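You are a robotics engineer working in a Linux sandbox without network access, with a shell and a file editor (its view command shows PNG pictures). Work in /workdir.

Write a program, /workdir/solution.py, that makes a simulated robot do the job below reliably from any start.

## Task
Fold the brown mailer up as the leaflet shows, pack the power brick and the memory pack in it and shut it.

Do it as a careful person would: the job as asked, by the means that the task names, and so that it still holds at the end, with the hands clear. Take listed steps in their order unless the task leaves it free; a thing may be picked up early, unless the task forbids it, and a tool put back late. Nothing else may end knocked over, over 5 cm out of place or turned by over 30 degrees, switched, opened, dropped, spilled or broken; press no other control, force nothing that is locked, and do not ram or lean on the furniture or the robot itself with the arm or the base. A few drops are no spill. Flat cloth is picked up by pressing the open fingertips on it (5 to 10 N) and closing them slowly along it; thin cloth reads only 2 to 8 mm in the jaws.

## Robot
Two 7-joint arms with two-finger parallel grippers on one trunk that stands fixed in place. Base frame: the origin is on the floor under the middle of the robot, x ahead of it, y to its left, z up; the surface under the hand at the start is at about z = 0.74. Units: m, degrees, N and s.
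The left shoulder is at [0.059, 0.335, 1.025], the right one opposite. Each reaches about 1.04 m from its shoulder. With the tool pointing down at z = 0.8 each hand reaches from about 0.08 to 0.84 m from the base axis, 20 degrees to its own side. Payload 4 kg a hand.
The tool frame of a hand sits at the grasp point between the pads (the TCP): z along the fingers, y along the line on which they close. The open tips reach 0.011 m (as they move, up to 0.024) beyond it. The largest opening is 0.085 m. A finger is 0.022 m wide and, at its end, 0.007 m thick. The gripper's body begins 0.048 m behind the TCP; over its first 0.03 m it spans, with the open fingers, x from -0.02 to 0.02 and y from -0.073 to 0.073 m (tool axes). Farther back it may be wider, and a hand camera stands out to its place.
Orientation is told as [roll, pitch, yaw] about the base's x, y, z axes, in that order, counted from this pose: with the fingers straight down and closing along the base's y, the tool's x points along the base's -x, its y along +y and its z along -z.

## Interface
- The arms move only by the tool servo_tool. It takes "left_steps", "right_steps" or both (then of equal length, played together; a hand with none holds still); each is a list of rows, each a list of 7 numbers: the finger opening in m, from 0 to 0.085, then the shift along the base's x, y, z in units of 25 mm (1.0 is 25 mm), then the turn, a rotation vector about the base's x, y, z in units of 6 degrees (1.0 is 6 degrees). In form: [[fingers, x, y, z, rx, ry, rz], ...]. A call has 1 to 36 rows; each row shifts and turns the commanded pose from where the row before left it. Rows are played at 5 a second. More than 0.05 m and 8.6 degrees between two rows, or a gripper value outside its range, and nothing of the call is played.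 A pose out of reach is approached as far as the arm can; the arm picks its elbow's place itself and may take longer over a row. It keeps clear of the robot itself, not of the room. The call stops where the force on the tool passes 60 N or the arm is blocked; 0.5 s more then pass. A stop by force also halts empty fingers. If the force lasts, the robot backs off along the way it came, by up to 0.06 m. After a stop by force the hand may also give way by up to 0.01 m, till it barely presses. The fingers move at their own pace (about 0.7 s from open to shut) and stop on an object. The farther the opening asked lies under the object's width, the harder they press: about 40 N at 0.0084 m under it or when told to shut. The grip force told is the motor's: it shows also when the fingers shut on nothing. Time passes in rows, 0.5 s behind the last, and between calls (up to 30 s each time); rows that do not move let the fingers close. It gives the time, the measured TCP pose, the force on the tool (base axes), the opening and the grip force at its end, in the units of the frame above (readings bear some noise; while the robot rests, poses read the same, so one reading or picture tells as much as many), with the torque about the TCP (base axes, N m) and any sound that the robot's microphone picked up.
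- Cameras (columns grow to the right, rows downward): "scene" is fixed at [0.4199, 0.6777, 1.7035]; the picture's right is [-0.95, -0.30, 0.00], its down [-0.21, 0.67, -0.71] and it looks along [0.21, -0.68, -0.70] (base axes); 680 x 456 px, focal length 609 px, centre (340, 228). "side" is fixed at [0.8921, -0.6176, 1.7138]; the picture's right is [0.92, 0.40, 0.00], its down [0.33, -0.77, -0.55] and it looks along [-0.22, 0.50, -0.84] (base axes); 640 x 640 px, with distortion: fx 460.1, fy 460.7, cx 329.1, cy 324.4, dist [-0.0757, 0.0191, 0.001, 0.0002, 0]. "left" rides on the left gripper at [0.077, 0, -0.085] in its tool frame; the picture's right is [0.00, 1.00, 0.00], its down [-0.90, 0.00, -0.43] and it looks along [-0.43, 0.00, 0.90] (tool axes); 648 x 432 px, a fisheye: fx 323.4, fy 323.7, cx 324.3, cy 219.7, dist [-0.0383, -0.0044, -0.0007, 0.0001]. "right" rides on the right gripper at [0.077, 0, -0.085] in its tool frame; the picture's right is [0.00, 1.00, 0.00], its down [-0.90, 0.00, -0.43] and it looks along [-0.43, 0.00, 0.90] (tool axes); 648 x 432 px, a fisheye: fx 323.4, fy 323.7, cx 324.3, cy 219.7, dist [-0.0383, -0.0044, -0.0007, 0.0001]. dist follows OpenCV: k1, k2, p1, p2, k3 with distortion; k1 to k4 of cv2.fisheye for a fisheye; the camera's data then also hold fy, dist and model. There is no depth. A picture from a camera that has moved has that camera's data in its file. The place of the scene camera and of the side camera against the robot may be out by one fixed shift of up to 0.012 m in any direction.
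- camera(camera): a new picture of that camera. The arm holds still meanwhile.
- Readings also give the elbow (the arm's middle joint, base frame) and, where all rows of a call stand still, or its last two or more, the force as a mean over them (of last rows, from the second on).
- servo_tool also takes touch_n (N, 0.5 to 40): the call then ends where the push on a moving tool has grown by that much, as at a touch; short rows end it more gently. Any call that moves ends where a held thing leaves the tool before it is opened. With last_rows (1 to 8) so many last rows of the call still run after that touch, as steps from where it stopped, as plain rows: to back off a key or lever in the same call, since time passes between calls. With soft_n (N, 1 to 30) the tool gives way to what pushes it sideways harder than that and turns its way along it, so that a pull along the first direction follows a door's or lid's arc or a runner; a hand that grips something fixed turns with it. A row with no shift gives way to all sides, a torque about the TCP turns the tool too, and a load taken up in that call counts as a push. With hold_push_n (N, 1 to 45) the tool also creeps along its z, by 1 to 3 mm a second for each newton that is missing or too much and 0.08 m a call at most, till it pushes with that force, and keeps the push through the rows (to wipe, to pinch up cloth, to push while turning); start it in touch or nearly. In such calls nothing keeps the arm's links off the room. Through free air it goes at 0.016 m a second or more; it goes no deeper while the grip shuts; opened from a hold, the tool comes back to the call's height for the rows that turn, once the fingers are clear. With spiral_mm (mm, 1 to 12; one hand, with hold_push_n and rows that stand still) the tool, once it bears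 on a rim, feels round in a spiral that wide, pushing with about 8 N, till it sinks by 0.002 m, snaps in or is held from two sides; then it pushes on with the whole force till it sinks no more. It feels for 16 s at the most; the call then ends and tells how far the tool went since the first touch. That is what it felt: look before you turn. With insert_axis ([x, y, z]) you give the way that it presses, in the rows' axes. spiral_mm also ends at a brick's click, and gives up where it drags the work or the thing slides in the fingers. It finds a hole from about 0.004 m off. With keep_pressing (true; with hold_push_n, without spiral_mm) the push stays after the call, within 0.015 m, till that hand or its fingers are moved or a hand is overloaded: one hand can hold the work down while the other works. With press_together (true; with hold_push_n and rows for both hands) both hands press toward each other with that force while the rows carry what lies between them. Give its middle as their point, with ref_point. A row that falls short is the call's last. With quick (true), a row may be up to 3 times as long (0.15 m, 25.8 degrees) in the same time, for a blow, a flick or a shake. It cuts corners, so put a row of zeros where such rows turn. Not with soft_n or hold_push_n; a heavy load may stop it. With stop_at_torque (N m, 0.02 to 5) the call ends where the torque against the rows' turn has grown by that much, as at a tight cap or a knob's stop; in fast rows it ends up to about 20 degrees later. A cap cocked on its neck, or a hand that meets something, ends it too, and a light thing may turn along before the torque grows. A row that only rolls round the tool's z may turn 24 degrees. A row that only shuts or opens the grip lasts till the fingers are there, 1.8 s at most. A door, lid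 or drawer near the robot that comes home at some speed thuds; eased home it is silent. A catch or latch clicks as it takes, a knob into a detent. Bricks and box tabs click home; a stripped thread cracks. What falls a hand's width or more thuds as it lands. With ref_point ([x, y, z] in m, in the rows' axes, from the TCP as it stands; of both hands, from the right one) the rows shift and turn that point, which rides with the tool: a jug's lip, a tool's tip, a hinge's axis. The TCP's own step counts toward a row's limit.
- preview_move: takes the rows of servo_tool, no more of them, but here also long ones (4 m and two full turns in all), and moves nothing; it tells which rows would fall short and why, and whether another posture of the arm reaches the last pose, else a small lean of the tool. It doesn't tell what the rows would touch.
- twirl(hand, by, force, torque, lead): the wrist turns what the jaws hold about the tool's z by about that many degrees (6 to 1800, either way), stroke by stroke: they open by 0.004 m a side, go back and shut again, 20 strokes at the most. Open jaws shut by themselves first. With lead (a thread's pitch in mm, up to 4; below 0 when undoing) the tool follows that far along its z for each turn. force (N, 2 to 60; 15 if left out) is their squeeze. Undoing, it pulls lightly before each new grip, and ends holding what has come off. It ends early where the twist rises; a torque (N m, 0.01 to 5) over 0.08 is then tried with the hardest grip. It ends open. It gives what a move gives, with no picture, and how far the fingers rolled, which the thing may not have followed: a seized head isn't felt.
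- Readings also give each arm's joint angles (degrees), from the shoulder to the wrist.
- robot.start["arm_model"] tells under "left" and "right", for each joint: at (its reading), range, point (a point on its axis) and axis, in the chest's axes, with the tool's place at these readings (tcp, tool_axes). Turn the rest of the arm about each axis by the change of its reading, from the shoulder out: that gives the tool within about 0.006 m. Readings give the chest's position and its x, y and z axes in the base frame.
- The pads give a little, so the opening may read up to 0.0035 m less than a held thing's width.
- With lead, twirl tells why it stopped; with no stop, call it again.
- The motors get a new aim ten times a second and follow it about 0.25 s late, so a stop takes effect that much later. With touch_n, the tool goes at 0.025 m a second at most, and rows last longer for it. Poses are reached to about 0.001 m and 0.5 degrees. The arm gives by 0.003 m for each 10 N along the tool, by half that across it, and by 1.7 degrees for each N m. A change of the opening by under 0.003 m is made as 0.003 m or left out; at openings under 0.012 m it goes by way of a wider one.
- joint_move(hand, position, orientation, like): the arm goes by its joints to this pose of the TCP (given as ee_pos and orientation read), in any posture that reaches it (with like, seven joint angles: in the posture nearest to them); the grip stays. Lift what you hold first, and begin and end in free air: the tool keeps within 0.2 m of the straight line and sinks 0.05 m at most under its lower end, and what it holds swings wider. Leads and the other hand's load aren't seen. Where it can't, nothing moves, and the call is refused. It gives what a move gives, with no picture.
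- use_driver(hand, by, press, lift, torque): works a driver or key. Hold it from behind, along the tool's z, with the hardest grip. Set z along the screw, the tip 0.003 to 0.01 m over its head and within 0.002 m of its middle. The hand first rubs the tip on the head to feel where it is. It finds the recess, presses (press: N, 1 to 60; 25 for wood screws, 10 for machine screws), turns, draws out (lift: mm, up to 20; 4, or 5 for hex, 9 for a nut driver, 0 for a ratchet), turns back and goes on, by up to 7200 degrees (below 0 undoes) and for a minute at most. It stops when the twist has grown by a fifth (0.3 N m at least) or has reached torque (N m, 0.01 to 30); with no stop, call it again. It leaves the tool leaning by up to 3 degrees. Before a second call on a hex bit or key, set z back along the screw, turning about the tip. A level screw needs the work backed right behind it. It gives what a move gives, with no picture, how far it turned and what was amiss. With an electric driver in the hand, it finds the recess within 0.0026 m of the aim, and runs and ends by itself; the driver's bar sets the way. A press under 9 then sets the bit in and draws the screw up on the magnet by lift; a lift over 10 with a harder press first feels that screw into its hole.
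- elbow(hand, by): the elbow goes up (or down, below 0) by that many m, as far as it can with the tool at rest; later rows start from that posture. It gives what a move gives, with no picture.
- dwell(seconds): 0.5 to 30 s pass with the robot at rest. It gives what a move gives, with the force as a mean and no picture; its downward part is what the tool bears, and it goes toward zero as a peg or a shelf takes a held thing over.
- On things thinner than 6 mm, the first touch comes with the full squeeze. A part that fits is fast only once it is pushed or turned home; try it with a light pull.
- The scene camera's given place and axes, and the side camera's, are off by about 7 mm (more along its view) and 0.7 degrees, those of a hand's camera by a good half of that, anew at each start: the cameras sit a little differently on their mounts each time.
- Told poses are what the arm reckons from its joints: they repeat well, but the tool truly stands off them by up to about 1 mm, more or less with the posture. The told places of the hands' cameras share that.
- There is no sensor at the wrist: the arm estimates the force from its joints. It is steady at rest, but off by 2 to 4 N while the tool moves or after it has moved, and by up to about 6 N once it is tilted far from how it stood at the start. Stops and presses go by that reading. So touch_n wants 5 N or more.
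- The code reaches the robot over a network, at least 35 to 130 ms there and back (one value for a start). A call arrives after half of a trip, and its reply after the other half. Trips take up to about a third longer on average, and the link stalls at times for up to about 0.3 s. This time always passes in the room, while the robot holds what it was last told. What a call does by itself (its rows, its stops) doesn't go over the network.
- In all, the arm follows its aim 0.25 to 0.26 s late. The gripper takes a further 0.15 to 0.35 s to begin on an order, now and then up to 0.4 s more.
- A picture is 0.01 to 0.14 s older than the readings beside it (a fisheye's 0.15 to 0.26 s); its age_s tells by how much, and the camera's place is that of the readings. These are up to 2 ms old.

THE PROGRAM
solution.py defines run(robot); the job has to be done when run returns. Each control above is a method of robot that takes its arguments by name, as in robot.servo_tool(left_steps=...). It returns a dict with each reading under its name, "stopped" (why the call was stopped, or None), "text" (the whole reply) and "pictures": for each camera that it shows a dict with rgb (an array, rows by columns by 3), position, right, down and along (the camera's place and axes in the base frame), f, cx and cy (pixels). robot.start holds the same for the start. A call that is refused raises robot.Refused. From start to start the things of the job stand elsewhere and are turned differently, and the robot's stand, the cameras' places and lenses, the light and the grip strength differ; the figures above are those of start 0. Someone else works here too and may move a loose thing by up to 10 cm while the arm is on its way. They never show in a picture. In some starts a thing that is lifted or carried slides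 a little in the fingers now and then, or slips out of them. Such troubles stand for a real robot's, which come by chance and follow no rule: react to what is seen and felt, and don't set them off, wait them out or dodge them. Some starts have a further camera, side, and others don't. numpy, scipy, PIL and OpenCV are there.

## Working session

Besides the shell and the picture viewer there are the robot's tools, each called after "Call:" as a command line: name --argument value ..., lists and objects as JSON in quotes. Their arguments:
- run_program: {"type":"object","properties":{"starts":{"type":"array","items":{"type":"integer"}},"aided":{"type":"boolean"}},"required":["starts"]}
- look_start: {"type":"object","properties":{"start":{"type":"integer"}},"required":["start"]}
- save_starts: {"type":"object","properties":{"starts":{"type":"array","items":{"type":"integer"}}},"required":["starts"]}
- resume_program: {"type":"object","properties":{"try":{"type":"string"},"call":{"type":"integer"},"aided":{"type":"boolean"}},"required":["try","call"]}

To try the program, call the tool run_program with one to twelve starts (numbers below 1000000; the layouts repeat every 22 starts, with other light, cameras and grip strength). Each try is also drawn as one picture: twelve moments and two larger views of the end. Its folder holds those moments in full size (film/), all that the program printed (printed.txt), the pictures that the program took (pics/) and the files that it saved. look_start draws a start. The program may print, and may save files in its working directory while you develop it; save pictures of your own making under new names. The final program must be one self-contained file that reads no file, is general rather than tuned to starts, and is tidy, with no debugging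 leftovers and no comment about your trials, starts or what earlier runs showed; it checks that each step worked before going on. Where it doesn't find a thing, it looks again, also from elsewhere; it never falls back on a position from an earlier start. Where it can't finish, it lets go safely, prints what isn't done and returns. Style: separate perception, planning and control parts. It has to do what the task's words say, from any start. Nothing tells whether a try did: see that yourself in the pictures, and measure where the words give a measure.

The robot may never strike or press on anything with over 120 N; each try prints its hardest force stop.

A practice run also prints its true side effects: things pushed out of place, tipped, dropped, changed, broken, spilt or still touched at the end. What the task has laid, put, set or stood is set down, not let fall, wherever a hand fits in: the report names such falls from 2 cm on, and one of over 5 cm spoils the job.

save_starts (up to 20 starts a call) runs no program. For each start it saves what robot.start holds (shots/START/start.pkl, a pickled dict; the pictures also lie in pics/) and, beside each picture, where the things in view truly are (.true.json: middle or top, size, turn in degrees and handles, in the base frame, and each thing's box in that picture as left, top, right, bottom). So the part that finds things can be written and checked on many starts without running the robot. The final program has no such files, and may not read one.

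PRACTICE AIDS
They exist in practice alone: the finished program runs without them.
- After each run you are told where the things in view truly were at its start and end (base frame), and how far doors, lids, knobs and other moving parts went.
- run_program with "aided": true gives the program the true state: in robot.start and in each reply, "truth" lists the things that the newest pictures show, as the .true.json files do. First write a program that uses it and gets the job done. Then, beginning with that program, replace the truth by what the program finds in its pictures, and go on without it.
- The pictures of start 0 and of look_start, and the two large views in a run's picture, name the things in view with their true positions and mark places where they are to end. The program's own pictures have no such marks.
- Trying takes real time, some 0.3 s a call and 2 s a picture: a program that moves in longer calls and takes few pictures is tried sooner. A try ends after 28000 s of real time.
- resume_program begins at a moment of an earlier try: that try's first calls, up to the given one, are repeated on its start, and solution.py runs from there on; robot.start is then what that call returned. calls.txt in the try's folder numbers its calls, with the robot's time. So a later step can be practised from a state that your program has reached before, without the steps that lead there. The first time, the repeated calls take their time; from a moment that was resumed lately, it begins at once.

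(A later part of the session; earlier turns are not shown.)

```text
truly, at the start (base frame, m): brown mailer middle [0.574, -0.013, 0.741], turned 121.0 degrees; power brick middle [0.668, 0.404, 0.752], turned -75.0 degrees; brown mailer inside top [0.571, -0.015, 0.743], turned 121.0 degrees; memory pack middle [0.831, -0.333, 0.749], turned 69.0 degrees; brown mailer left lid wing middle [0.472, -0.212, 0.741], turned to 0.0 degrees (shut 90.0, open 0.0); brown mailer left back ear middle [0.559, -0.171, 0.741], turned to 0.0 degrees (shut 90.0, open 0.0); brown mailer lid middle [0.412, -0.111, 0.741], turned to -0.0 degrees (shut 90.0, open 0.0); brown mailer back wall middle [0.492, -0.063, 0.741], turned to -0.0 degrees (shut 90.0, open 0.0); brown mailer left outer wall middle [0.645, -0.131, 0.741], turned to -0.0 degrees (shut 90.0, open 0.0); brown mailer left wall top middle [0.664, -0.163, 0.741], turned to 0.0 degrees (shut 90.0, open 0.0); brown mailer left inner wall middle [0.683, -0.194, 0.741], turned to 0.0 degrees (shut 90.0, open 0.0); brown mailer tuck flap middle [0.335, -0.158, 0.741], turned to -0.0 degrees (shut 90.0, open 0.0); brown mailer right lid wing middle [0.351, -0.011, 0.741], turned to 0.0 degrees (shut 90.0, open 0.0); brown mailer left front ear middle [0.721, -0.074, 0.741], turned to -0.0 degrees (shut 90.0, open 0.0); brown mailer right back ear middle [0.428, 0.047, 0.741], turned to 0.0 degrees (shut 90.0, open 0.0); brown mailer front wall middle [0.656, 0.036, 0.741], turned to 0.0 degrees (shut 90.0, open 0.0)
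truly, at the end (base frame, m): brown mailer middle [0.554, 0.059, 0.741], turned -89.0 degrees; power brick middle [0.562, 0.072, 0.755], turned 0.0 degrees; memory pack middle [0.565, 0.001, 0.752], turned -175.0 degrees; brown mailer left wall top middle [0.553, 0.16, 0.809], turned to 92.5 degrees (shut 90.0, open 0.0); brown mailer right wall top middle [0.555, -0.041, 0.809], turned to 92.1 degrees (shut 90.0, open 0.0); brown mailer left outer wall middle [0.553, 0.163, 0.776], turned to 89.6 degrees (shut 90.0, open 0.0); brown mailer left lid wing middle [0.554, 0.15, 0.782], turned to 93.1 degrees (shut 90.0, open 0.0); brown mailer right outer wall middle [0.555, -0.044, 0.776], turned to 89.6 degrees (shut 90.0, open 0.0); brown mailer right lid wing middle [0.556, -0.032, 0.782], turned to 91.5 degrees (shut 90.0, open 0.0); brown mailer left inner wall middle [0.553, 0.156, 0.776], turned to 86.9 degrees (shut 90.0, open 0.0); brown mailer right inner wall middle [0.555, -0.037, 0.776], turned to 87.3 degrees (shut 90.0, open 0.0); brown mailer left back ear middle [0.587, 0.16, 0.774], turned to 89.6 degrees (shut 90.0, open 0.0); brown mailer right back ear middle [0.589, -0.04, 0.774], turned to 89.6 degrees (shut 90.0, open 0.0); brown mailer lid middle [0.555, 0.059, 0.807], turned to 91.1 degrees (shut 90.0, open 0.0); brown mailer front wall middle [0.492, 0.059, 0.775], turned to 89.2 degrees (shut 90.0, open 0.0); brown mailer tuck flap middle [0.495, 0.059, 0.774], turned to 88.6 degrees (shut 90.0, open 0.0)
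truly, parts that move: brown mailer left lid wing turns from 90 (shut) to 0 (open) degrees: 0 at the start, -1.2 to 159.6 on the way, 93.1 at the end; brown mailer left back ear turns from 90 (shut) to 0 (open) degrees: 0 at the start, -3.5 to 150.4 on the way, 89.6 at the end; brown mailer lid turns from 90 (shut) to 0 (open) degrees: -0 at the start, -3.1 to 91.1 on the way, 91.1 at the end; brown mailer back wall turns from 90 (shut) to 0 (open) degrees: -0 at the start, -0 to 136.9 on the way, 91.1 at the end; brown mailer left outer wall turns from 90 (shut) to 0 (open) degrees: -0 at the start, -0.1 to 90.4 on the way, 89.6 at the end; brown mailer left wall top turns from 90 (shut) to 0 (open) degrees: 0 at the start, 0 to 99.2 on the way, 92.5 at the end; brown mailer left inner wall turns from 90 (shut) to 0 (open) degrees: 0 at the start, 0 to 109.9 on the way, 86.9 at the end; brown mailer tuck flap turns from 90 (shut) to 0 (open) degrees: -0 at the start, -0 to 119.2 on the way, 88.6 at the end
The mailer is folded, packed and shut.

start 121: the program ran to its end; ended at 1069 s after 424 calls; force stops 0; side effects: none; picture: runs/087_start121/film.png
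truly, at the start (base frame, m): brown mailer middle [0.599, 0.021, 0.741], turned -81.0 degrees; power brick middle [0.644, 0.355, 0.752], turned -165.0 degrees; brown mailer inside top [0.603, 0.022, 0.743], turned -81.0 degrees; memory pack middle [0.923, -0.274, 0.749], turned -131.0 degrees; brown mailer left inner wall middle [0.564, 0.23, 0.741], turned to 0.0 degrees (shut 90.0, open 0.0); brown mailer left wall top middle [0.57, 0.194, 0.741], turned to 0.0 degrees (shut 90.0, open 0.0); brown mailer left outer wall middle [0.576, 0.157, 0.741], turned to 0.0 degrees (shut 90.0, open 0.0); brown mailer left front ear middle [0.485, 0.132, 0.741], turned to -0.0 degrees (shut 90.0, open 0.0); brown mailer left back ear middle [0.671, 0.162, 0.741], turned to 0.0 degrees (shut 90.0, open 0.0); brown mailer left lid wing middle [0.767, 0.168, 0.741], turned to 0.0 degrees (shut 90.0, open 0.0); brown mailer right front ear middle [0.526, -0.12, 0.741], turned to -0.0 degrees (shut 90.0, open 0.0); brown mailer front wall middle [0.505, 0.006, 0.741], turned to 0.0 degrees (shut 90.0, open 0.0); brown mailer back wall middle [0.693, 0.037, 0.741], turned to -0.0 degrees (shut 90.0, open 0.0); brown mailer right wall top middle [0.627, -0.152, 0.741], turned to 0.0 degrees (shut 90.0, open 0.0); brown mailer right outer wall middle [0.621, -0.115, 0.741], turned to 0.0 degrees (shut 90.0, open 0.0); brown mailer right inner wall middle [0.633, -0.188, 0.741], turned to 0.0 degrees (shut 90.0, open 0.0)
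truly, at the end (base frame, m): brown mailer middle [0.567, 0.033, 0.741], turned -90.0 degrees; power brick middle [0.572, 0.05, 0.755], turned -179.0 degrees; brown mailer inside top [0.571, 0.033, 0.743], turned -90.0 degrees; memory pack middle [0.579, -0.021, 0.752], turned -174.0 degrees; brown mailer right wall top middle [0.567, -0.067, 0.809], turned to 92.5 degrees (shut 90.0, open 0.0); brown mailer left wall top middle [0.567, 0.133, 0.809], turned to 93.1 degrees (shut 90.0, open 0.0); brown mailer right front ear middle [0.533, -0.067, 0.775], turned to 89.5 degrees (shut 90.0, open 0.0); brown mailer right outer wall middle [0.567, -0.071, 0.776], turned to 89.6 degrees (shut 90.0, open 0.0); brown mailer right lid wing middle [0.568, -0.058, 0.782], turned to 92.7 degrees (shut 90.0, open 0.0); brown mailer left front ear middle [0.533, 0.133, 0.775], turned to 89.5 degrees (shut 90.0, open 0.0); brown mailer left lid wing middle [0.568, 0.125, 0.782], turned to 89.1 degrees (shut 90.0, open 0.0); brown mailer right inner wall middle [0.567, -0.063, 0.776], turned to 86.9 degrees (shut 90.0, open 0.0); brown mailer left outer wall middle [0.567, 0.136, 0.776], turned to 89.6 degrees (shut 90.0, open 0.0); brown mailer left inner wall middle [0.567, 0.129, 0.776], turned to 86.3 degrees (shut 90.0, open 0.0); brown mailer right back ear middle [0.6, -0.067, 0.774], turned to 89.6 degrees (shut 90.0, open 0.0); brown mailer left back ear middle [0.601, 0.133, 0.774], turned to 89.6 degrees (shut 90.0, open 0.0)
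truly, parts that move: brown mailer left inner wall turns from 90 (shut) to 0 (open) degrees: 0 at the start, 0 to 109.1 on the way, 86.3 at the end; brown mailer left wall top turns from 90 (shut) to 0 (open) degrees: 0 at the start, 0 to 99.2 on the way, 93.1 at the end; brown mailer left outer wall turns from 90 (shut) to 0 (open) degrees: 0 at the start, -0.1 to 90.4 on the way, 89.6 at the end; brown mailer left front ear turns from 90 (shut) to 0 (open) degrees: -0 at the start, -0.7 to 150.7 on the way, 89.5 at the end; brown mailer left back ear turns from 90 (shut) to 0 (open) degrees: 0 at the start, -3.7 to 152.5 on the way, 89.6 at the end; brown mailer left lid wing turns from 90 (shut) to 0 (open) degrees: 0 at the start, -1.6 to 153.4 on the way, 89.1 at the end; brown mailer right front ear turns from 90 (shut) to 0 (open) degrees: -0 at the start, -0.7 to 147.9 on the way, 89.5 at the end; brown mailer front wall turns from 90 (shut) to 0 (open) degrees: 0 at the start, 0 to 134.5 on the way, 89.2 at the end
The mailer is folded, packed and shut.

start 122: the program ran to its end; ended at 1111 s after 438 calls; force stops 0; side effects: none; picture: runs/087_start122/film.png
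truly, at the start (base frame, m): brown mailer middle [0.523, 0.04, 0.741], turned -88.0 degrees; power brick middle [0.686, 0.352, 0.752], turned -131.0 degrees; brown mailer inside top [0.527, 0.04, 0.743], turned -88.0 degrees; memory pack middle [0.709, -0.197, 0.749], turned -4.0 degrees; brown mailer right front ear middle [0.433, -0.091, 0.741], turned to -0.0 degrees (shut 90.0, open 0.0); brown mailer right outer wall middle [0.528, -0.098, 0.741], turned to 0.0 degrees (shut 90.0, open 0.0); brown mailer right wall top middle [0.529, -0.135, 0.741], turned to 0.0 degrees (shut 90.0, open 0.0); brown mailer right inner wall middle [0.53, -0.172, 0.741], turned to 0.0 degrees (shut 90.0, open 0.0); brown mailer front wall middle [0.428, 0.037, 0.741], turned to 0.0 degrees (shut 90.0, open 0.0); brown mailer left inner wall middle [0.517, 0.251, 0.741], turned to 0.0 degrees (shut 90.0, open 0.0); brown mailer left wall top middle [0.518, 0.215, 0.741], turned to 0.0 degrees (shut 90.0, open 0.0); brown mailer right back ear middle [0.621, -0.085, 0.741], turned to 0.0 degrees (shut 90.0, open 0.0); brown mailer left outer wall middle [0.519, 0.177, 0.741], turned to 0.0 degrees (shut 90.0, open 0.0); brown mailer left front ear middle [0.425, 0.164, 0.741], turned to -0.0 degrees (shut 90.0, open 0.0); brown mailer back wall middle [0.619, 0.043, 0.741], turned to -0.0 degrees (shut 90.0, open 0.0); brown mailer left back ear middle [0.614, 0.17, 0.741], turned to 0.0 degrees (shut 90.0, open 0.0)
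truly, at the end (base frame, m): brown mailer middle [0.558, 0.033, 0.741], turned -90.0 degrees; power brick middle [0.563, 0.05, 0.755], turned 1.0 degrees; brown mailer inside top [0.562, 0.033, 0.743], turned -90.0 degrees; memory pack middle [0.57, -0.021, 0.752], turned -175.0 degrees; brown mailer right wall top middle [0.557, -0.067, 0.809], turned to 92.5 degrees (shut 90.0, open 0.0); brown mailer left wall top middle [0.559, 0.133, 0.809], turned to 92.4 degrees (shut 90.0, open 0.0); brown mailer right front ear middle [0.523, -0.067, 0.775], turned to 89.5 degrees (shut 90.0, open 0.0); brown mailer left front ear middle [0.524, 0.133, 0.775], turned to 89.5 degrees (shut 90.0, open 0.0); brown mailer right outer wall middle [0.557, -0.071, 0.776], turned to 89.6 degrees (shut 90.0, open 0.0); brown mailer right lid wing middle [0.558, -0.058, 0.782], turned to 91.4 degrees (shut 90.0, open 0.0); brown mailer left outer wall middle [0.559, 0.137, 0.776], turned to 89.6 degrees (shut 90.0, open 0.0); brown mailer left lid wing middle [0.559, 0.125, 0.782], turned to 90.6 degrees (shut 90.0, open 0.0); brown mailer right inner wall middle [0.557, -0.063, 0.776], turned to 86.9 degrees (shut 90.0, open 0.0); brown mailer left inner wall middle [0.559, 0.129, 0.776], turned to 87.0 degrees (shut 90.0, open 0.0); brown mailer right back ear middle [0.59, -0.067, 0.774], turned to 89.6 degrees (shut 90.0, open 0.0); brown mailer left back ear middle [0.592, 0.133, 0.774], turned to 89.6 degrees (shut 90.0, open 0.0)
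truly, parts that move: brown mailer right front ear turns from 90 (shut) to 0 (open) degrees: -0 at the start, -1.7 to 149.5 on the way, 89.5 at the end; brown mailer right outer wall turns from 90 (shut) to 0 (open) degrees: 0 at the start, 0 to 93.3 on the way, 89.6 at the end; brown mailer right wall top turns from 90 (shut) to 0 (open) degrees: 0 at the start, 0 to 99.2 on the way, 92.5 at the end; brown mailer right inner wall turns from 90 (shut) to 0 (open) degrees: 0 at the start, 0 to 109.9 on the way, 86.9 at the end; brown mailer front wall turns from 90 (shut) to 0 (open) degrees: 0 at the start, 0 to 135.2 on the way, 89.2 at the end; brown mailer left inner wall turns from 90 (shut) to 0 (open) degrees: 0 at the start, 0 to 109.9 on the way, 87 at the end; brown mailer left wall top turns from 90 (shut) to 0 (open) degrees: 0 at the start, 0 to 99.4 on the way, 92.4 at the end; brown mailer right back ear turns from 90 (shut) to 0 (open) degrees: 0 at the start, -1 to 146.3 on the way, 89.6 at the end
The mailer is folded, packed and shut.

start 123: the program ran to its end; ended at 1083 s after 431 calls; force stops 0; side effects: none; picture: runs/087_start123/film.png
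truly, at the start (base frame, m): brown mailer middle [0.566, 0.066, 0.741], turned -131.0 degrees; power brick middle [0.646, 0.382, 0.752], turned -108.0 degrees; brown mailer inside top [0.569, 0.064, 0.743], turned -131.0 degrees; memory pack middle [0.813, -0.275, 0.749], turned -63.0 degrees; brown mailer left front ear middle [0.579, 0.224, 0.741], turned to -0.0 degrees (shut 90.0, open 0.0); brown mailer right back ear middle [0.553, -0.092, 0.741], turned to 0.0 degrees (shut 90.0, open 0.0); brown mailer front wall middle [0.494, 0.129, 0.741], turned to 0.0 degrees (shut 90.0, open 0.0); brown mailer right inner wall middle [0.427, -0.093, 0.741], turned to 0.0 degrees (shut 90.0, open 0.0); brown mailer right lid wing middle [0.632, -0.147, 0.741], turned to 0.0 degrees (shut 90.0, open 0.0); brown mailer right wall top middle [0.451, -0.065, 0.741], turned to 0.0 degrees (shut 90.0, open 0.0); brown mailer right outer wall middle [0.476, -0.037, 0.741], turned to 0.0 degrees (shut 90.0, open 0.0); brown mailer left outer wall middle [0.657, 0.17, 0.741], turned to 0.0 degrees (shut 90.0, open 0.0); brown mailer left wall top middle [0.681, 0.198, 0.741], turned to 0.0 degrees (shut 90.0, open 0.0); brown mailer left inner wall middle [0.705, 0.226, 0.741], turned to 0.0 degrees (shut 90.0, open 0.0); brown mailer back wall middle [0.638, 0.003, 0.741], turned to -0.0 degrees (shut 90.0, open 0.0); brown mailer lid middle [0.709, -0.058, 0.741], turned to -0.0 degrees (shut 90.0, open 0.0)
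truly, at the end (base frame, m): brown mailer middle [0.553, 0.032, 0.741], turned -89.0 degrees; power brick middle [0.56, 0.048, 0.755], turned 0.0 degrees; brown mailer inside top [0.557, 0.032, 0.743], turned -89.0 degrees; memory pack middle [0.564, -0.022, 0.752], turned 5.0 degrees; brown mailer right wall top middle [0.554, -0.068, 0.809], turned to 93.1 degrees (shut 90.0, open 0.0); brown mailer left wall top middle [0.552, 0.132, 0.809], turned to 92.8 degrees (shut 90.0, open 0.0); brown mailer right front ear middle [0.52, -0.068, 0.775], turned to 89.5 degrees (shut 90.0, open 0.0); brown mailer left front ear middle [0.518, 0.132, 0.775], turned to 89.5 degrees (shut 90.0, open 0.0); brown mailer right outer wall middle [0.554, -0.071, 0.776], turned to 89.6 degrees (shut 90.0, open 0.0); brown mailer left outer wall middle [0.552, 0.136, 0.776], turned to 89.6 degrees (shut 90.0, open 0.0); brown mailer right lid wing middle [0.554, -0.059, 0.782], turned to 91.6 degrees (shut 90.0, open 0.0); brown mailer left lid wing middle [0.553, 0.123, 0.782], turned to 92.2 degrees (shut 90.0, open 0.0); brown mailer right inner wall middle [0.554, -0.064, 0.776], turned to 86.3 degrees (shut 90.0, open 0.0); brown mailer left inner wall middle [0.552, 0.129, 0.776], turned to 86.6 degrees (shut 90.0, open 0.0); brown mailer left back ear middle [0.585, 0.133, 0.774], turned to 89.6 degrees (shut 90.0, open 0.0); brown mailer right back ear middle [0.587, -0.068, 0.774], turned to 89.6 degrees (shut 90.0, open 0.0)
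truly, parts that move: brown mailer left front ear turns from 90 (shut) to 0 (open) degrees: -0 at the start, -1.6 to 149.3 on the way, 89.5 at the end; brown mailer right back ear turns from 90 (shut) to 0 (open) degrees: 0 at the start, -1.1 to 145.4 on the way, 89.6 at the end; brown mailer front wall turns from 90 (shut) to 0 (open) degrees: 0 at the start, 0 to 135.1 on the way, 89.3 at the end; brown mailer right inner wall turns from 90 (shut) to 0 (open) degrees: 0 at the start, 0 to 109.3 on the way, 86.3 at the end; brown mailer right lid wing turns from 90 (shut) to 0 (open) degrees: 0 at the start, -0.6 to 158.4 on the way, 91.6 at the end; brown mailer right wall top turns from 90 (shut) to 0 (open) degrees: 0 at the start, 0 to 98.7 on the way, 93.1 at the end; brown mailer right outer wall turns from 90 (shut) to 0 (open) degrees: 0 at the start, 0 to 93.2 on the way, 89.6 at the end; brown mailer left outer wall turns from 90 (shut) to 0 (open) degrees: 0 at the start, -0.1 to 90.4 on the way, 89.6 at the end
Trying again: the right hand does not hold what it should
The mailer is folded, packed and shut.
```

View /workdir/runs/087_start118/film.png

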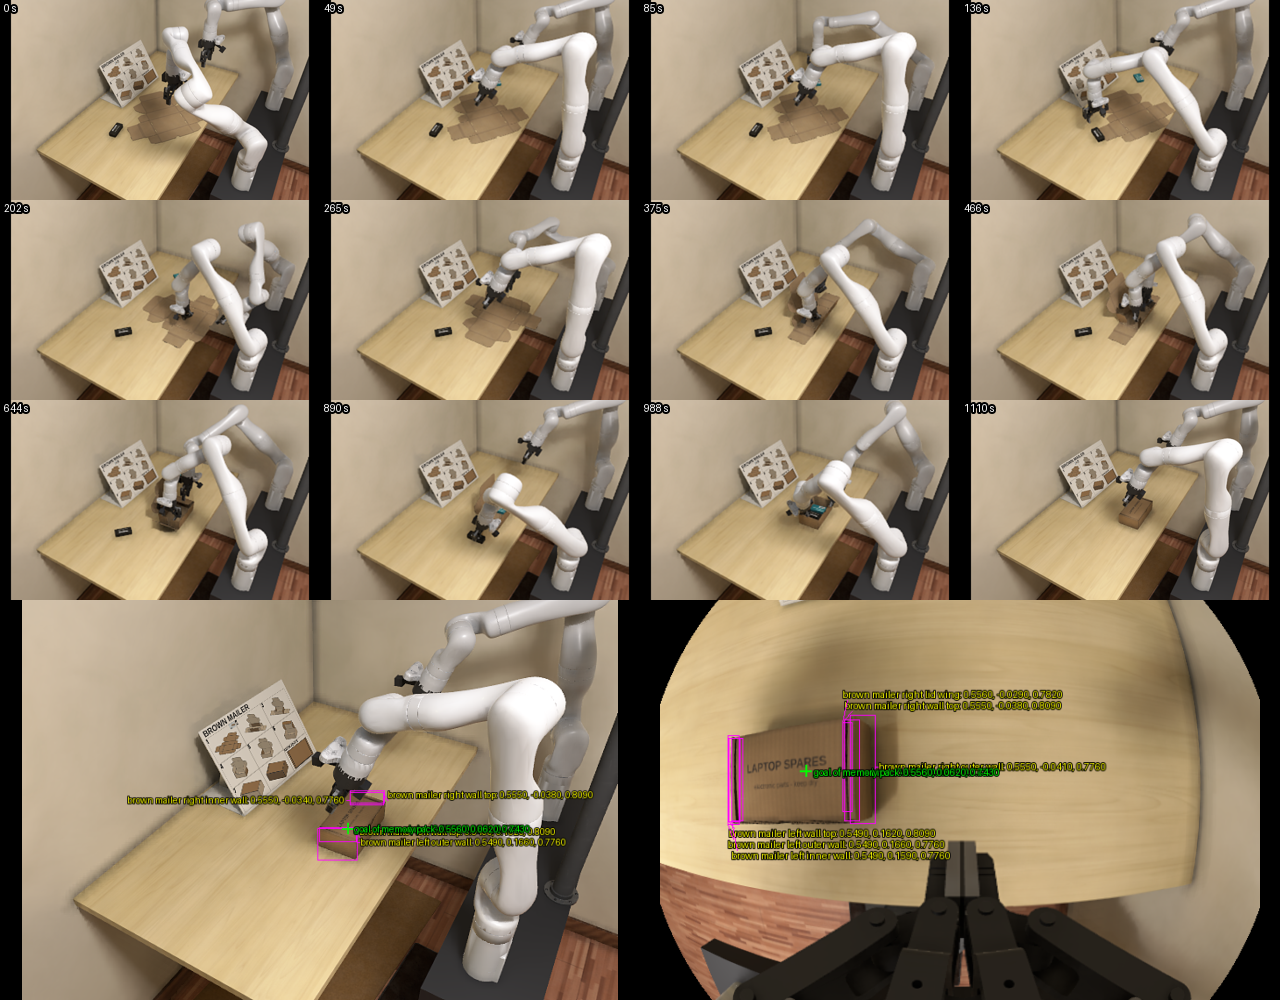

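```bash
cd /workdir && cat dev/summary.py | head -40; ls runs/087_start118; cat runs/087_start118/printed.txt
```

```text
import sys,glob,re,collections
for run in sorted(glob.glob(f'/workdir/runs/{sys.argv[1]}*'),key=lambda r:int(r.split('start')[-1])):
    L=open(run+'/log.txt').read().split('\n'); tag=''; out=[]; plans=[]
    for l in L:
        if l.startswith('== '):
            tag=l.split()[1].replace('plan_','')+('' if "'hand'" not in l else l.split("'hand': '")[1][0].upper()); plans.append(tag)
        l=re.sub(r'; the commanded pose.*|\(the readings.*','',l)
        if l.startswith(('>>>','   REF')) or (l.startswith('   !') and 'held thing' not in l and 'click' not in l) or 'Error' in l or 'Trouble:' in l: out.append(f'{tag}: {l.strip()[:110]}')
        m=re.search(r'ERR \[(\S+) (\S+) (\S+)\](.*)',l)
        if l.startswith('  look') and ('NONE' in l or m and (max(abs(float(m[1])),abs(float(m[2])))>3.5 or abs(float(m[3]))>1.3 or float(re.search(r' q(\S+)',l)[1])<0.75 or any(abs(int(v))>5 for k,v in re.findall(r'(\w+?)([+-]\d+)',m[4]) if k in('front','back','LO','RO','LW','RW') or tag[:4]=='ears' or k in('flap','lid') and tag!='lid'))): out.append(f"{tag}: {l[l.index(' q') if m else 0:][:120]}")
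        if l.startswith('  item') and m and max(abs(float(m[1])),abs(float(m[2])))>8: out.append(f'{tag}: {l.strip()[:110]}')
        if l.startswith('  slid') and (abs(float(l.split()[1])-float(l.split()[3]))>4 or abs(float(l.split()[3]))>6): out.append(f'{tag}: {l.strip()}')
        if ' elbow ' in l: out.append(f'{tag}: elbow')
    c=collections.Counter(plans); once=('stroke','parking','carry','packing')
    print(run.split('/')[-1],[l for l in L if l.startswith('#####')][-1][6:150],{k:v for k,v in c.items() if v>1 or k in('nudge','drawing_near','dragging')},'clicks',sum(l.count('click') for l in L),[l for l in L if l.startswith('  table')][:1])
    for t,n in collections.Counter(out).items(): print('    ',t,f'x{n}' if n>1 else '')
calls.txt
film
film.png
pics
printed.txt
solution.py
Trying again: the right hand does not hold what it should
The mailer is folded, packed and shut.
```

```bash
cd /workdir && cat parts/5_job.py
```

```text
# ======================================================================================
# The job
# ======================================================================================

TRIES = 3
WALLS = ("back", "front")


class Job:
    """The leaflet's steps in order; each is planned from a fresh look and checked afterward."""

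    def __init__(self, robot):
        self.refused = robot.Refused
        self.arms, self.eyes = Arms(robot), Eyes()
        self.table, self.mailer, self.items, self.last_views = None, None, {}, []

    def stages(self):
        return [("finding the blank and the two things", self.survey),
                ("sliding the blank to the table's edge", self.slide_blank),
                ("raising the front wall", self.raise_front),
                ("raising the back wall", self.raise_back),
                ("folding the ears in", self.fold_ears),
                ("rolling the side walls over the ears", self.roll_side_walls),
                ("packing the two things", self.pack),
                ("folding the lid's wings", self.fold_wings),
                ("shutting the lid", self.shut)]

    # ---- looking

    def watch_poses(self):
        middle = middle_of(self.mailer) if self.mailer else (540, 20)
        return {hand: watch_pose(hand, middle) for hand in HANDS}

    def rest(self):
        for hand, pose in self.watch_poses().items():
            self.arms.play(travel(hand, *way_out(hand, self.arms.aims[hand], self.mailer), pose,
                                  settle=2))

    def views(self, hands=HANDS):
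        return [self.eyes.view(hand, self.arms.picture(hand)) for hand in hands]

    def views_from(self, hand, poses):
        """Pictures from each of the poses in turn."""
        for pose in poses:
            self.arms.play(travel(hand, pose, settle=2))
            yield from self.views([hand])

    def search(self, hand):
        views = list(self.views_from(hand, search_poses(hand)))
        self.rest()
        return views

    def survey(self):
        self.arms.play(Move({hand: [pose] for hand, pose in self.watch_poses().items()},
                            settle=2, travel=True))
        for hand in HANDS:
            self.arms.take_posture(hand, USUAL_POSTURE)
        views = self.views()
        for hand in HANDS:
            views += self.views_from(hand, search_poses(hand))
        self.mailer = self.eyes.find_blank(views)
        if self.mailer is None:
            raise Trouble("the blank is not to be seen")
        for hand in HANDS:
            self.rest()
            views += self.views_from(hand, calibration_poses(hand, middle_of(self.mailer)))
        self.rest()
        self.mailer = self.eyes.calibrate(views, self.mailer)
        self.table = self.eyes.find_table(views, self.mailer)
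        self.arms.wall = self.table.right
        self.last_views = views
        for item in ITEMS:
            self.find(item)

    def look(self, expected=None):
        """Find the mailer anew; `expected` holds the angles of panels that were worked on."""
        self.rest()
        self.last_views = self.views()
        seen = self.eyes.find_mailer(self.last_views, self.mailer, expected or {})
        if seen is None:
            views = self.last_views + [view for hand in HANDS for view in self.search(hand)]
            seen = self.eyes.find_mailer(views, self.mailer, expected or {})
        if seen is None:
            raise Trouble("the mailer is not to be seen")
        self.mailer = seen

    def find(self, item):
        """Find an item in the last pictures, else in new ones from elsewhere."""
        views = list(self.last_views)
        seen = self.eyes.find_item(views, item, self.mailer)
        for hand in sorted(HANDS, key=lambda hand: item.frame is None or hand != hand_for(item)):
            if seen is None:
                views += self.search(hand)
                seen = self.eyes.find_item(views, item, self.mailer)
        if seen is None:
            raise Trouble(f"the {item.name} is not to be seen")
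        self.items[item.name] = seen
        return seen

    # ---- acting

    def route_of(self, hand, steps):
        return route(steps, hand, self.arms.aims[hand], self.arms.heading(hand))

    def postures_for(self, steps):
        """For each hand, the posture to take first (or None) and the margin that it leaves."""
        return {hand: choose_posture(self.arms.models[hand], hand, self.arms.posture(hand),
                                     self.route_of(hand, steps), self.table) for hand in HANDS}

    def others(self, item):
        return [other for other in self.items.values() if other.name != item.name]

    def feasible(self, steps, item):
        """Whether the arm can follow the steps, and the hand touches nothing but the item."""
        poses = self.route_of(hand_for(item), steps)
        return (room_for_hand(poses, self.mailer, self.others(item)) > 0
                and min(margin for _, margin in self.postures_for(steps).values()) > 15)

    def carry_out(self, plan, subject, look_again):
        """Play `plan(subject)`; at a Look the rest is planned anew from what is seen."""
        steps = plan(subject)
        try:
            for hand, (posture, _) in self.postures_for(steps).items():
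                if posture is not None:
                    self.arms.take_posture(hand, posture)
            for index in range(len(steps)):
                if isinstance(steps[index], Look):
                    subject = look_again(steps[index], subject, self.views([steps[index].hand]))
                    steps = plan(subject)
                else:
                    self.arms.play(steps[index])
        except (Trouble, self.refused) as trouble:
            print(f"Trying again: {trouble}")
            self.arms.withdraw()

    def check_mailer(self, _, mailer, views):
        if not self.eyes.unmoved(views, mailer):
            raise Trouble("the mailer has moved")
        return mailer

    def check_item(self, look, item, views):
        if look.held:
            slid = self.eyes.slide_in_hand(views[0], item, self.arms.measured(look.hand))
            if abs(slid) > 25:
                raise Trouble(f"the {item.name} is held too far from its middle")
            return item._replace(slid=slid)
        seen = self.eyes.find_item(views, item, self.mailer)
        if (seen is None or not seen.frame.near(item.frame, 30, 25)
                or hand_for(seen) != hand_for(item)):
            raise Trouble(f"the {item.name} has moved")
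        return seen

    def work_on_mailer(self, plan, expected=None, goal=None):
        self.carry_out(plan, self.mailer, self.check_mailer)
        self.mailer = self.mailer.at(goal or self.mailer.frame)
        self.look(expected)

    def work_on_item(self, item, plans):
        """Carry out the first of the plans that is feasible; tell if there was one."""
        plan = next((plan for plan in plans if self.feasible(plan(item), item)), None)
        if plan:
            self.carry_out(plan, item, self.check_item)
            self.look()
            self.find(item)
        return plan is not None

    def bring(self, goal, distance=25, turn=10):
        for _ in range(TRIES):
            if self.mailer.frame.near(goal, distance, turn):
                return
            self.work_on_mailer(partial(plan_carry, goal=goal), goal=goal)
        if not self.mailer.frame.near(goal, 2 * distance, 2 * turn):
            raise Trouble("the mailer could not be brought into place")

    def fold(self, plan, place, expected, least):
        """Repeat a fold until each panel in `least` stands at that angle or more."""
        for tries in range(TRIES + 1):
            if all(self.mailer.angle(panel) >= angle for panel, angle in least.items()):
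                return
            if tries < TRIES:
                place()
                self.work_on_mailer(plan, expected)
        raise Trouble(f"the {' and the '.join(least)} did not stay folded")

    # ---- the stages

    def lay_aside(self, item, ground):
        others = [other.corners() for other in self.others(item)]
        place = parking_place(item, FreeRoom(ground + others), self.table)
        plans = [partial(plan_parking, place=place, heading=heading, lean=lean, flip=flip)
                 for lean in (0, 18, -18, 32, -32) for heading in (0, 180) for flip in (0, 180)]
        plans += [partial(plan_drawing_near, lean=lean) for lean in (30, 42, 54)]
        if not self.work_on_item(item, plans):
            raise Trouble(f"the {item.name} is out of reach")

    def slide_blank(self):
        goal, strokes = overhang_frame(self.table), []
        for _ in range(14):
            arrived = overhangs(self.mailer.frame, self.table)
            if arrived or not strokes or not self.mailer.frame.near(strokes[0][1][0], 12, 4):
                strokes = [] if arrived else plan_slide(self.mailer.frame, goal, self.table)
            passed = [frame for _, frames in strokes for frame in frames]
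            ground = folding_ground(passed, self.table)
            room = FreeRoom(ground)
            in_the_way = [item for item in self.items.values() if room.around(item) < 20]
            if in_the_way:
                self.lay_aside(in_the_way[0], ground)
            elif arrived:
                return
            else:
                nooks, frames = strokes.pop(0)
                self.work_on_mailer(partial(plan_stroke, nooks=nooks, frames=frames[1:]),
                                    goal=frames[-1])
                for name, item in self.items.items():
                    seen = self.eyes.find_item(self.last_views, item, self.mailer)
                    self.items[name] = seen or item
        raise Trouble("the blank did not get to the table's edge")

    def raise_front(self):
        def place():
            if self.mailer.angle("front") <= HALF_RAISED:
                self.slide_blank()

        self.fold(plan_front_wall, place, {"front": 79}, {"front": 68})

    def raise_back(self):
        self.fold(plan_back_wall, partial(self.bring, sideways_frame(self.table), 20, 6),
                  {"back": 72}, {"back": 58})

    def bring_to_work(self):
        self.bring(work_frame(self.table))

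    def bring_to_packing(self):
        """A lid that is part way down leaves no room to take hold of the front wall."""
        if self.mailer.angle("lid") < 25:
            self.bring(packing_frame(self.table), 30)

    def fold_ears(self):
        for hand in HANDS[::-1]:
            ears = [f"{hand} {wall} ear" for wall in WALLS]
            self.fold(partial(plan_ears, hand=hand), self.bring_to_work,
                      dict.fromkeys(ears, 86), dict.fromkeys(ears, EAR_SQUARE))

    def roll_side_walls(self):
        for hand in HANDS[::-1]:
            self.fold(partial(plan_outer_wall, hand=hand), self.bring_to_work,
                      {f"{hand} outer": 45, "front": 78}, {f"{hand} outer": 30})
        for hand in HANDS[::-1]:
            self.roll_side_wall(hand)

    def roll_side_wall(self, hand):
        """Both tabs should be heard to click; if not, the wall is pressed home once more."""
        plan, clicks = partial(plan_inner_wall, hand=hand), self.arms.clicks
        wall = {f"{hand} outer": 90, f"{hand} top": 92, f"{hand} inner": 87}
        expected, least = {**wall, "front": 90, "back": 90}, dict(zip(wall, (80, 65, 65)))
        self.fold(plan, self.bring_to_work, expected, least)
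        if self.arms.clicks < clicks + 2:
            self.work_on_mailer(plan, expected)
            self.fold(plan, self.bring_to_work, expected, least)

    def make_room(self, item):
        """Move the box away from an item that lies too close to it, and lay the item aside."""
        frame, gap = self.mailer.frame, self.mailer.frame.y - item.frame.y
        if abs(gap) < 230:
            self.bring(Frame(frame.x, frame.y + np.sign(gap) * min(200, 280 - abs(gap)), frame.yaw))
        self.lay_aside(self.find(item), packing_ground(self.table))

    def put_in(self, item, x):
        for tries in range(2 * TRIES + 1):
            self.bring_to_packing()
            item = self.find(item)
            inside = in_box(item, self.mailer)
            if stowed(item, self.mailer) or inside and tries >= TRIES:
                return item
            plans = [partial(plan_packing, mailer=self.mailer, x=x, heading=heading, lean=lean)
                     for lean in (18, 28) for heading in (0, 180)]
            if tries < 2 * TRIES and not self.work_on_item(item, plans) and not inside:
                self.make_room(item)
        raise Trouble(f"the {item.name} did not get into the box")

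    def pack(self):
        memory = self.put_in(MEMORY, 16)
        for _ in range(TRIES):
            if self.mailer.frame.local(memory.corners())[:, 0].min() < 16:
                self.work_on_mailer(partial(plan_nudge, memory, x=49))
                memory = self.find(memory)
        self.put_in(BRICK, -16)

    def fold_wings(self):
        for hand in HANDS[::-1]:
            self.fold(partial(plan_wing, hand=hand), self.bring_to_packing,
                      {f"{hand} wing": 91}, {f"{hand} wing": 84})

    def shut(self):
        self.fold(plan_flap, self.bring_to_packing, {"flap": 62}, {"flap": 45})
        self.fold(plan_lid, self.bring_to_packing, {"lid": 90, "flap": 90}, {"lid": 86, "flap": 72})


def run(robot):
    """Do the stages in order; whatever stops one, the hands let go and move clear."""
    job = Job(robot)
    stages = job.stages()
    for index, (_, stage) in enumerate(stages):
        try:
            stage()
        except Exception as trouble:
            print(f"Stopped: {trouble}. Not done: {', '.join(name for name, _ in stages[index:])}.")
            with suppress(Trouble, robot.Refused):
                job.arms.withdraw()
                job.rest()
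            return
    print("The mailer is folded, packed and shut.")
```

```bash
cd /workdir && cat parts/4_control.py parts/3_items.py
```

```text
# ======================================================================================
# Control
# ======================================================================================

HOLDING_FORCE = 25.0
MOST_ROWS = 36
NEAREST_WALL = -540.0


class Arms:
    """Plays steps on the robot and keeps track of where each hand is told to be."""

    def __init__(self, robot):
        self.robot, self.reading = robot, robot.start
        chest = np.array(robot.start["chest position"]), np.array(robot.start["chest axes"])
        self.models = {hand: Arm(robot.start["arm_model"][hand], *chest) for hand in HANDS}
        self.aims = {hand: self.measured(hand) for hand in HANDS}
        self.grips, self.trails, self.preloads = {}, {}, {}
        self.wall, self.clicks = NEAREST_WALL, 0

    def measured(self, hand):
        turn = Rotation.from_euler("xyz", self.reading[f"{hand}_orientation"], degrees=True)
        return Pose(1000 * np.array(self.reading[f"{hand}_ee_pos"]), turn.as_matrix() @ TOOL_DOWN,
                    1000 * self.reading[f"{hand}_gripper_width"])

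    def force(self, hand):
        return np.array(self.reading[f"{hand}_contact_force"])

    def posture(self, hand):
        return np.array(self.reading[f"{hand}_joint angles"])

    def heading(self, hand):
        """The hand's heading, with the whole turns that its wrist has made."""
        aim = self.aims[hand]
        wound = bearing(wrist_from_shoulder(hand, aim)) + SIDE[hand] * self.posture(hand)[6]
        return wrap(tilt_and_heading(aim.attitude)[2], wound)

    def anchor(self, hand):
        """Count further moves from where the hand really is."""
        self.aims[hand] = self.measured(hand).opened(self.aims[hand].opening)

    def picture(self, camera):
        return self.robot.camera(camera=camera)["pictures"][camera]

    def play(self, step):
        if isinstance(step, Move):
            self.move(step)
        elif isinstance(step, Press):
            self.press(*step)
        elif isinstance(step, Release):
            self.release(*step)
        elif isinstance(step, Gripped):
            self.grips[step.hand], self.trails[step.hand] = step, [self.aims[step.hand]]
            self.check_grips()
        elif isinstance(step, Squeeze):
            self.squeeze(*step)
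        elif isinstance(step, Landed):
            if self.measured(step.hand).point[2] < self.aims[step.hand].point[2] + 3:
                raise Trouble(f"the {step.hand} hand did not land on the card")
        else:
            self.reading = self.robot.dwell(seconds=step.seconds)

    def move(self, step, most_calls=24):
        """Play a Move, in as many calls as it takes."""
        rest = step
        for _ in range(most_calls):
            rows, _ = rows_of(rest, self.aims, {hand: self.heading(hand) for hand in HANDS})
            count = len(next(iter(rows.values())))
            done = self.servo_clear_of_wall({hand: (poses + poses[-1:] * step.settle)[:MOST_ROWS]
                                             for hand, poses in rows.items()})
            if done == count + step.settle:
                break
            rest = step._replace(travel=False, paths={hand: poses[min(done, count - 1):]
                                                      for hand, poses in rows.items()})
        else:
            raise Trouble("the move keeps being cut short")
        for hand in step.paths if step.travel else ():
            self.anchor(hand)

    def servo_clear_of_wall(self, rows):
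        """Play rows until the right elbow comes near the wall, then draw that elbow in."""
        poses = rows.get("right", [])
        clear = rows_clear_of_wall(self.models["right"], self.posture("right"), poses, self.wall)
        if clear == len(poses):
            return self.servo(rows)
        done = self.servo({hand: poses[:clear] for hand, poses in rows.items()}) if clear else 0
        before = self.reading["right_elbow"][1]
        self.reading = self.robot.elbow(hand="right", by=0.04)
        if self.reading["right_elbow"][1] < before + 0.003:
            raise Trouble("the right arm has no room beside the wall")
        return done

    def servo(self, rows):
        """Play one call; tell how many rows are done."""
        steps = {}
        for hand, poses in rows.items():
            steps[f"{hand}_steps"] = [
                [float(np.clip(pose.opening, 0, 85)) / 1000,
                 *((pose.point - last.point) / 25).tolist(),
                 *(rotation_between(last.attitude, pose.attitude) / 6).tolist()]
                for last, pose in zip([self.aims[hand]] + poses, poses)]
            if poses[-1].opening != self.aims[hand].opening:
                self.grips.pop(hand, None)
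        self.reading = self.robot.servo_tool(**steps)
        self.aims.update({hand: poses[-1] for hand, poses in rows.items()})
        text, stopped = self.reading["text"], self.reading["stopped"]
        last_row = re.search(r"stopped in row (\d+)", text)
        done = int(last_row.group(1)) - 1 if last_row else len(poses) - bool(stopped)
        self.clicks += str(self.reading.get("heard")).count("click")
        for hand in self.grips:
            self.trails[hand] += rows.get(hand, [])[:done]
        shortfalls = [1000 * float(metres) for metres in re.findall(r"short by ([\d.]+) m", text)]
        for hand in HANDS if stopped else rows if shortfalls else ():
            self.anchor(hand)
        self.check_grips()
        if max(shortfalls, default=0) > 6:
            raise Trouble("a pose is out of reach")
        if stopped and "held thing left" not in stopped:
            raise Trouble(stopped)
        for hand, preload in self.preloads.items() if stopped else ():
            self.move(move(hand, self.aims[hand].shifted(preload), stride=8, settle=1))
        return done

    def check_grips(self):
        for hand, least, most in list(self.grips.values()):
            if not least <= self.measured(hand).opening <= most:
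                del self.grips[hand]
                raise Trouble(f"the {hand} hand does not hold what it should")

    def squeeze(self, hand, most, shakes=8):
        """Card that sticks on the pads slips on when the hand is shaken a little."""
        aim = self.aims[hand]
        for _ in range(shakes):
            if self.measured(hand).opening > most:
                self.move(move(hand, *[aim.raised(4)] * 2, aim, settle=4))

    def press(self, hand, pose):
        idle, aim = self.force(hand), pose.raised(-8)
        self.move(move(hand, aim, stride=6, settle=2))
        for _ in range(2):
            push = self.force(hand) - idle
            aim = aim.shifted(np.r_[push[:2] / 2, (push[2] - HOLDING_FORCE) / 1.6])
            self.move(move(hand, aim, stride=5, settle=2))
            if abs(self.measured(hand).point[2] - pose.point[2]) > 8:
                raise Trouble(f"the {hand} hand did not land on the card")
        self.preloads[hand] = aim.point - self.measured(hand).point

    def release(self, hand, height):
        self.preloads.pop(hand, None)
        pose = self.measured(hand).opened(self.aims[hand].opening)
        self.move(move(hand, pose.raised(3), pose.raised(20), stride=10))
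        self.move(move(hand, pose.raised(height), stride=30))

    def take_posture(self, hand, posture, halvings=2):
        """Swing the elbow with the hand at rest; a swing that is refused is made in two halves."""
        aim = self.aims[hand]
        angles = Rotation.from_matrix(aim.attitude @ TOOL_DOWN).as_euler("xyz", degrees=True)
        try:
            self.reading = self.robot.joint_move(
                hand=hand, position=(aim.point / 1000).tolist(), orientation=angles.tolist(),
                like=np.asarray(posture, float).tolist())
            self.anchor(hand)
        except self.robot.Refused:
            if not halvings:
                raise
            for goal in ((self.posture(hand) + posture) / 2, posture):
                self.take_posture(hand, goal, halvings - 1)

    def withdraw(self):
        """Put back what is gripped and draw both hands back, one that holds down last."""
        for hand in list(self.grips):
            with suppress(Trouble):
                self.move(move(hand, *self.trails[hand][::-1], settle=1))
        holding, self.grips, self.preloads = list(self.preloads), {}, {}
        for hand in sorted(HANDS, key=holding.__contains__):
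            pose = self.measured(hand)
            if pose.point[2] < TABLE_TOP + 290:
                gripping = pose.opening > self.aims[hand].opening + 1.5
                pose = pose.opened(pose.opening + 12 * gripping)
                with suppress(Trouble):
                    self.move(move(hand, pose, settle=3))
                    self.move(move(hand, pose.backed(90), stride=20))


# ======================================================================================
# Planning: the things to be packed
# ======================================================================================

class FreeRoom:
    """Distances on the table top from a set of outlines."""

    CELL, CORNER, SHAPE = 5.0, np.array([0.0, -900.0]), (260, 360)

    def __init__(self, outlines):
        free = np.ones(self.SHAPE, np.uint8)
        for outline in outlines:
            cv2.fillPoly(free, [np.rint(self.cells(outline)[:, ::-1]).astype(np.int32)], 0)
        self.distances = self.CELL * ndimage.distance_transform_edt(free)

    def cells(self, points):
        return (np.asarray(points)[:, :2] - self.CORNER) / self.CELL

    def at(self, points):
        return ndimage.map_coordinates(self.distances, self.cells(points).T, order=1,
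                                       mode="nearest")

    def around(self, item):
        corners = item.corners()
        return self.at(np.linspace(corners, np.roll(corners, 1, 0), 8).reshape(-1, 3)).min()


def room_for_hand(poses, mailer, items):
    """The least gap that a hand on these poses keeps to the mailer and the items."""
    obstacles = [item._replace(length=length, width=width).corners(item.height)
                 for item in items for length in np.linspace(0, item.length, 12)
                 for width in np.linspace(0, item.width, 6)]
    for mask, turn, shift in zip(PANEL_MASKS, *placements(mailer)):
        obstacles.append(BLANK_GRID.points[::3, ::3, :2][mask[::3, ::3]] @ turn[:, :2].T + shift)
    spheres = np.vstack([hand_spheres(pose) for pose in poses])
    return np.min(cKDTree(np.vstack(obstacles)).query(spheres[:, :3])[0] - spheres[:, 3])


def folding_ground(slide_frames, table):
    """Outlines of all that the mailer and the low hands will pass over."""
    edge, sideways, work = overhang_frame(table), sideways_frame(table), work_frame(table)
    parts = np.linspace(0, 1, 9)
    places = [Mailer(frame, {}) for frame in slide_frames]
    places += [Mailer(edge.toward(sideways, part), {"front": 70}) for part in parts]
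    places += [Mailer(sideways.toward(work, part), {"front": 70, "back": 60}) for part in parts]
    return [outline for mailer in places for outline in mailer.outlines().values()] + [
        sideways.point([(-15, 280, 0), (95, 280, 0), (95, 500, 0), (-15, 500, 0)]),
        work.point([(-450, -55, 0), (450, -55, 0), (450, 55, 0), (300, 110, 0), (-300, 110, 0),
                    (-450, 55, 0)])]


def packing_ground(table):
    corners = [(-250, -150, 0), (250, -150, 0), (250, 260, 0), (-250, 260, 0)]
    return [packing_frame(table).point(corners)]


def in_box(item, mailer):
    return (np.abs(mailer.frame.local(item.frame.origin)[:2]) < (95, 55)).all()


def stowed(item, mailer):
    """Whether the item lies in the box and leaves room for the lid's wings and flap."""
    corners = mailer.frame.local(item.corners())[:, :2]
    return ((corners > (-95, -53)) & (corners < (95, 68))).all()


def hand_for(item):
    return "left" if item.frame.y > 40 else "right"


def azimuth(hand, frame):
    return bearing(frame.origin - SHOULDER[hand])


def parking_place(item, room, table):
    """The nearest free place, with the item turned so that it is easily taken for packing."""
    hand = hand_for(item)
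    spots = np.mgrid[table.front + 70:table.back - 60:10,
                     table.right + 150:table.left - 75:10].reshape(2, -1).T
    reach = np.linalg.norm(spots - SHOULDER[hand][:2], axis=1)
    cost = (np.linalg.norm(spots - item.frame.origin[:2], axis=1)
            + 40 * np.maximum(0, 80 - room.at(spots))
            + 3 * np.maximum(0, np.abs(reach - 520) - 140))
    spot = Frame(*spots[np.argmin(cost)], 0)
    place = Frame(spot.x, spot.y, azimuth(hand, spot) + 135 * SIDE[hand])
    if room.around(item.at(place)) < 10:
        raise Trouble(f"there is no room to lay the {item.name} aside")
    return place


def item_grip(item, heading, lean, support=0.0):
    """Jaws shut across the item; the wrist leans along it, to the camera's side if positive."""
    height = support + 4.6 + 11 * sin(abs(lean))
    pose = item.frame.tip((0, 0, height), item.frame.attitude(heading, lean), item.width)
    return pose.opened(item.width - 9)


def pick_up(item, hand, grip, lift, opening=80):
    wide = grip.opened(opening)
    return [travel(hand, wide.raised(230), wide.raised(110), settle=2,
                   about=azimuth(hand, item.frame)), Look(hand),
            move(hand, wide, stride=25), move(hand, grip, settle=4),
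            Gripped(hand, item.width - 5, item.width + 5), move(hand, grip.raised(lift), stride=25)]


def set_down(item, hand, grip, play):
    loose = grip.opened(item.width + play)
    return [move(hand, grip.raised(10), stride=20), move(hand, grip, stride=5, settle=1),
            move(hand, loose, settle=4), move(hand, loose.backed(130), stride=25)]


def plan_parking(item, place, heading, lean, flip):
    hand = hand_for(item)
    grip = item_grip(item.at(place), flip, lean)
    return [*pick_up(item, hand, item_grip(item, heading, lean), 40),
            travel(hand, grip.raised(40), about=azimuth(hand, place)),
            *set_down(item, hand, grip, 25)]


def plan_drawing_near(item, lean):
    """A fingertip behind an item that lies too far away to be gripped pulls it closer."""
    hand = hand_for(item)
    frame = Frame(item.frame.x, item.frame.y, azimuth(hand, item.frame))
    behind = frame.local(item.corners())[:, 0].max() + 8 + item.height * sin(lean) / cos(lean)
    attitude = frame.attitude(90 * SIDE[hand], lean, 180)

    def at(x, z):
        return frame.tip((x, 0, z), attitude)

    return [travel(hand, at(behind - 120, 200), at(behind - 60, 110), settle=2), Look(hand),
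            move(hand, at(behind, 50), at(behind, 9), stride=20),
            move(hand, at(behind - 150, 9), stride=10),
            move(hand, at(behind - 140, 9), at(behind - 140, 130))]


def plan_packing(item, mailer, x, heading, lean):
    """Lay the item in the box `x` from its middle, coming in sideways under the lid's wings."""
    hand, frame = hand_for(item), mailer.frame
    place = Frame(*frame.point((x, 8 + item.slid, 0))[:2], frame.yaw)
    grip = item_grip(item.at(place), 270, lean, CARD)

    def over(sideways, forward, z):
        return grip.shifted(frame.vector([sideways, -forward, z]))

    if in_box(item, mailer):
        return [*pick_up(item, hand, item_grip(item, heading, lean, CARD), 72, item.width + 14),
                travel(hand, over(0, 8, 72)), *set_down(item, hand, grip, 7)]
    taken, aside = item_grip(item, heading, lean), SIDE[hand] * frame.local(item.frame.origin)[0]
    beside = taken.shifted(frame.vector([SIDE[hand] * max(0, 260 - aside), 0, 0]))
    lift = 40 if aside > 170 else 110
    return [*pick_up(item, hand, taken, lift), move(hand, beside.raised(lift)),
            travel(hand, over(260 * SIDE[hand] - x, 16, lift), settle=2), Look(hand, held=True),
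            move(hand, over(190 * SIDE[hand] - x, 16, 92), over(0, 16, 92), over(0, 8, 72)),
            *set_down(item, hand, grip, 7)]


def plan_nudge(item, mailer, x):
    """A finger shifts an item in the box toward the right wall, to `x`."""
    frame, hand = mailer.frame, "right"
    start = frame.local(item.corners())[:, 0].min() - 16

    def at(x, y, z):
        return frame.tip((x, y, z), frame.attitude(270, 12))

    end = x - item.width / 2 - 7
    return [travel(hand, at(230, -40, 150), at(start, -30, 130), at(start, 4, 80)),
            move(hand, at(start, 4, 10), stride=25), move(hand, at(end, 4, 10), stride=10),
            move(hand, at(end - 5, 4, 10), at(end - 5, -30, 130))]
```

```bash
cd /workdir && grep -l "does not hold" runs/*/printed.txt | tr '\n' ' '; echo; head -c 600 runs/087_start118/calls.txt; echo; grep -n -i "held thing\|left the" runs/087_start1{15,18,23}/calls.txt | cut -c1-300 | head
```

```text
runs/052_start0/printed.txt runs/052_start9/printed.txt runs/054_start4/printed.txt runs/054_start6/printed.txt runs/055_start11/printed.txt runs/069_start14/printed.txt runs/070_start18/printed.txt runs/078_start23/printed.txt runs/078_start26/printed.txt runs/078_start27/printed.txt runs/078_start31/printed.txt runs/079_start103/printed.txt runs/079_start108/printed.txt runs/079_start109/printed.txt runs/084_start57/printed.txt runs/084_start58/printed.txt runs/087_start115/printed.txt runs/087_start118/printed.txt runs/087_start123/printed.txt 
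1 7.6 s servo_tool
2 14.5 s joint_move
3 16.3 s joint_move
4 16.4 s camera
5 16.5 s camera
6 18.5 s servo_tool
7 18.5 s camera
8 20.5 s servo_tool
9 20.6 s camera
10 22.9 s servo_tool
11 25.0 s servo_tool
12 29.6 s servo_tool
13 29.6 s camera
14 33.6 s servo_tool
15 33.6 s camera
16 41.5 s servo_tool
17 44.4 s servo_tool
18 44.5 s camera
19 48.8 s servo_tool
20 50.2 s servo_tool
21 54.8 s servo_tool
22 54.8 s camera
23 58.8 s servo_tool
24 58.8 s camera
25 66.7 s servo_tool
26 69.6 s servo_tool
27 69.7 s camera
28 71.1 s servo_tool
29 75.2 s servo_tool
30 84.6 s servo_tool
31 84.6 s camera
32 
```

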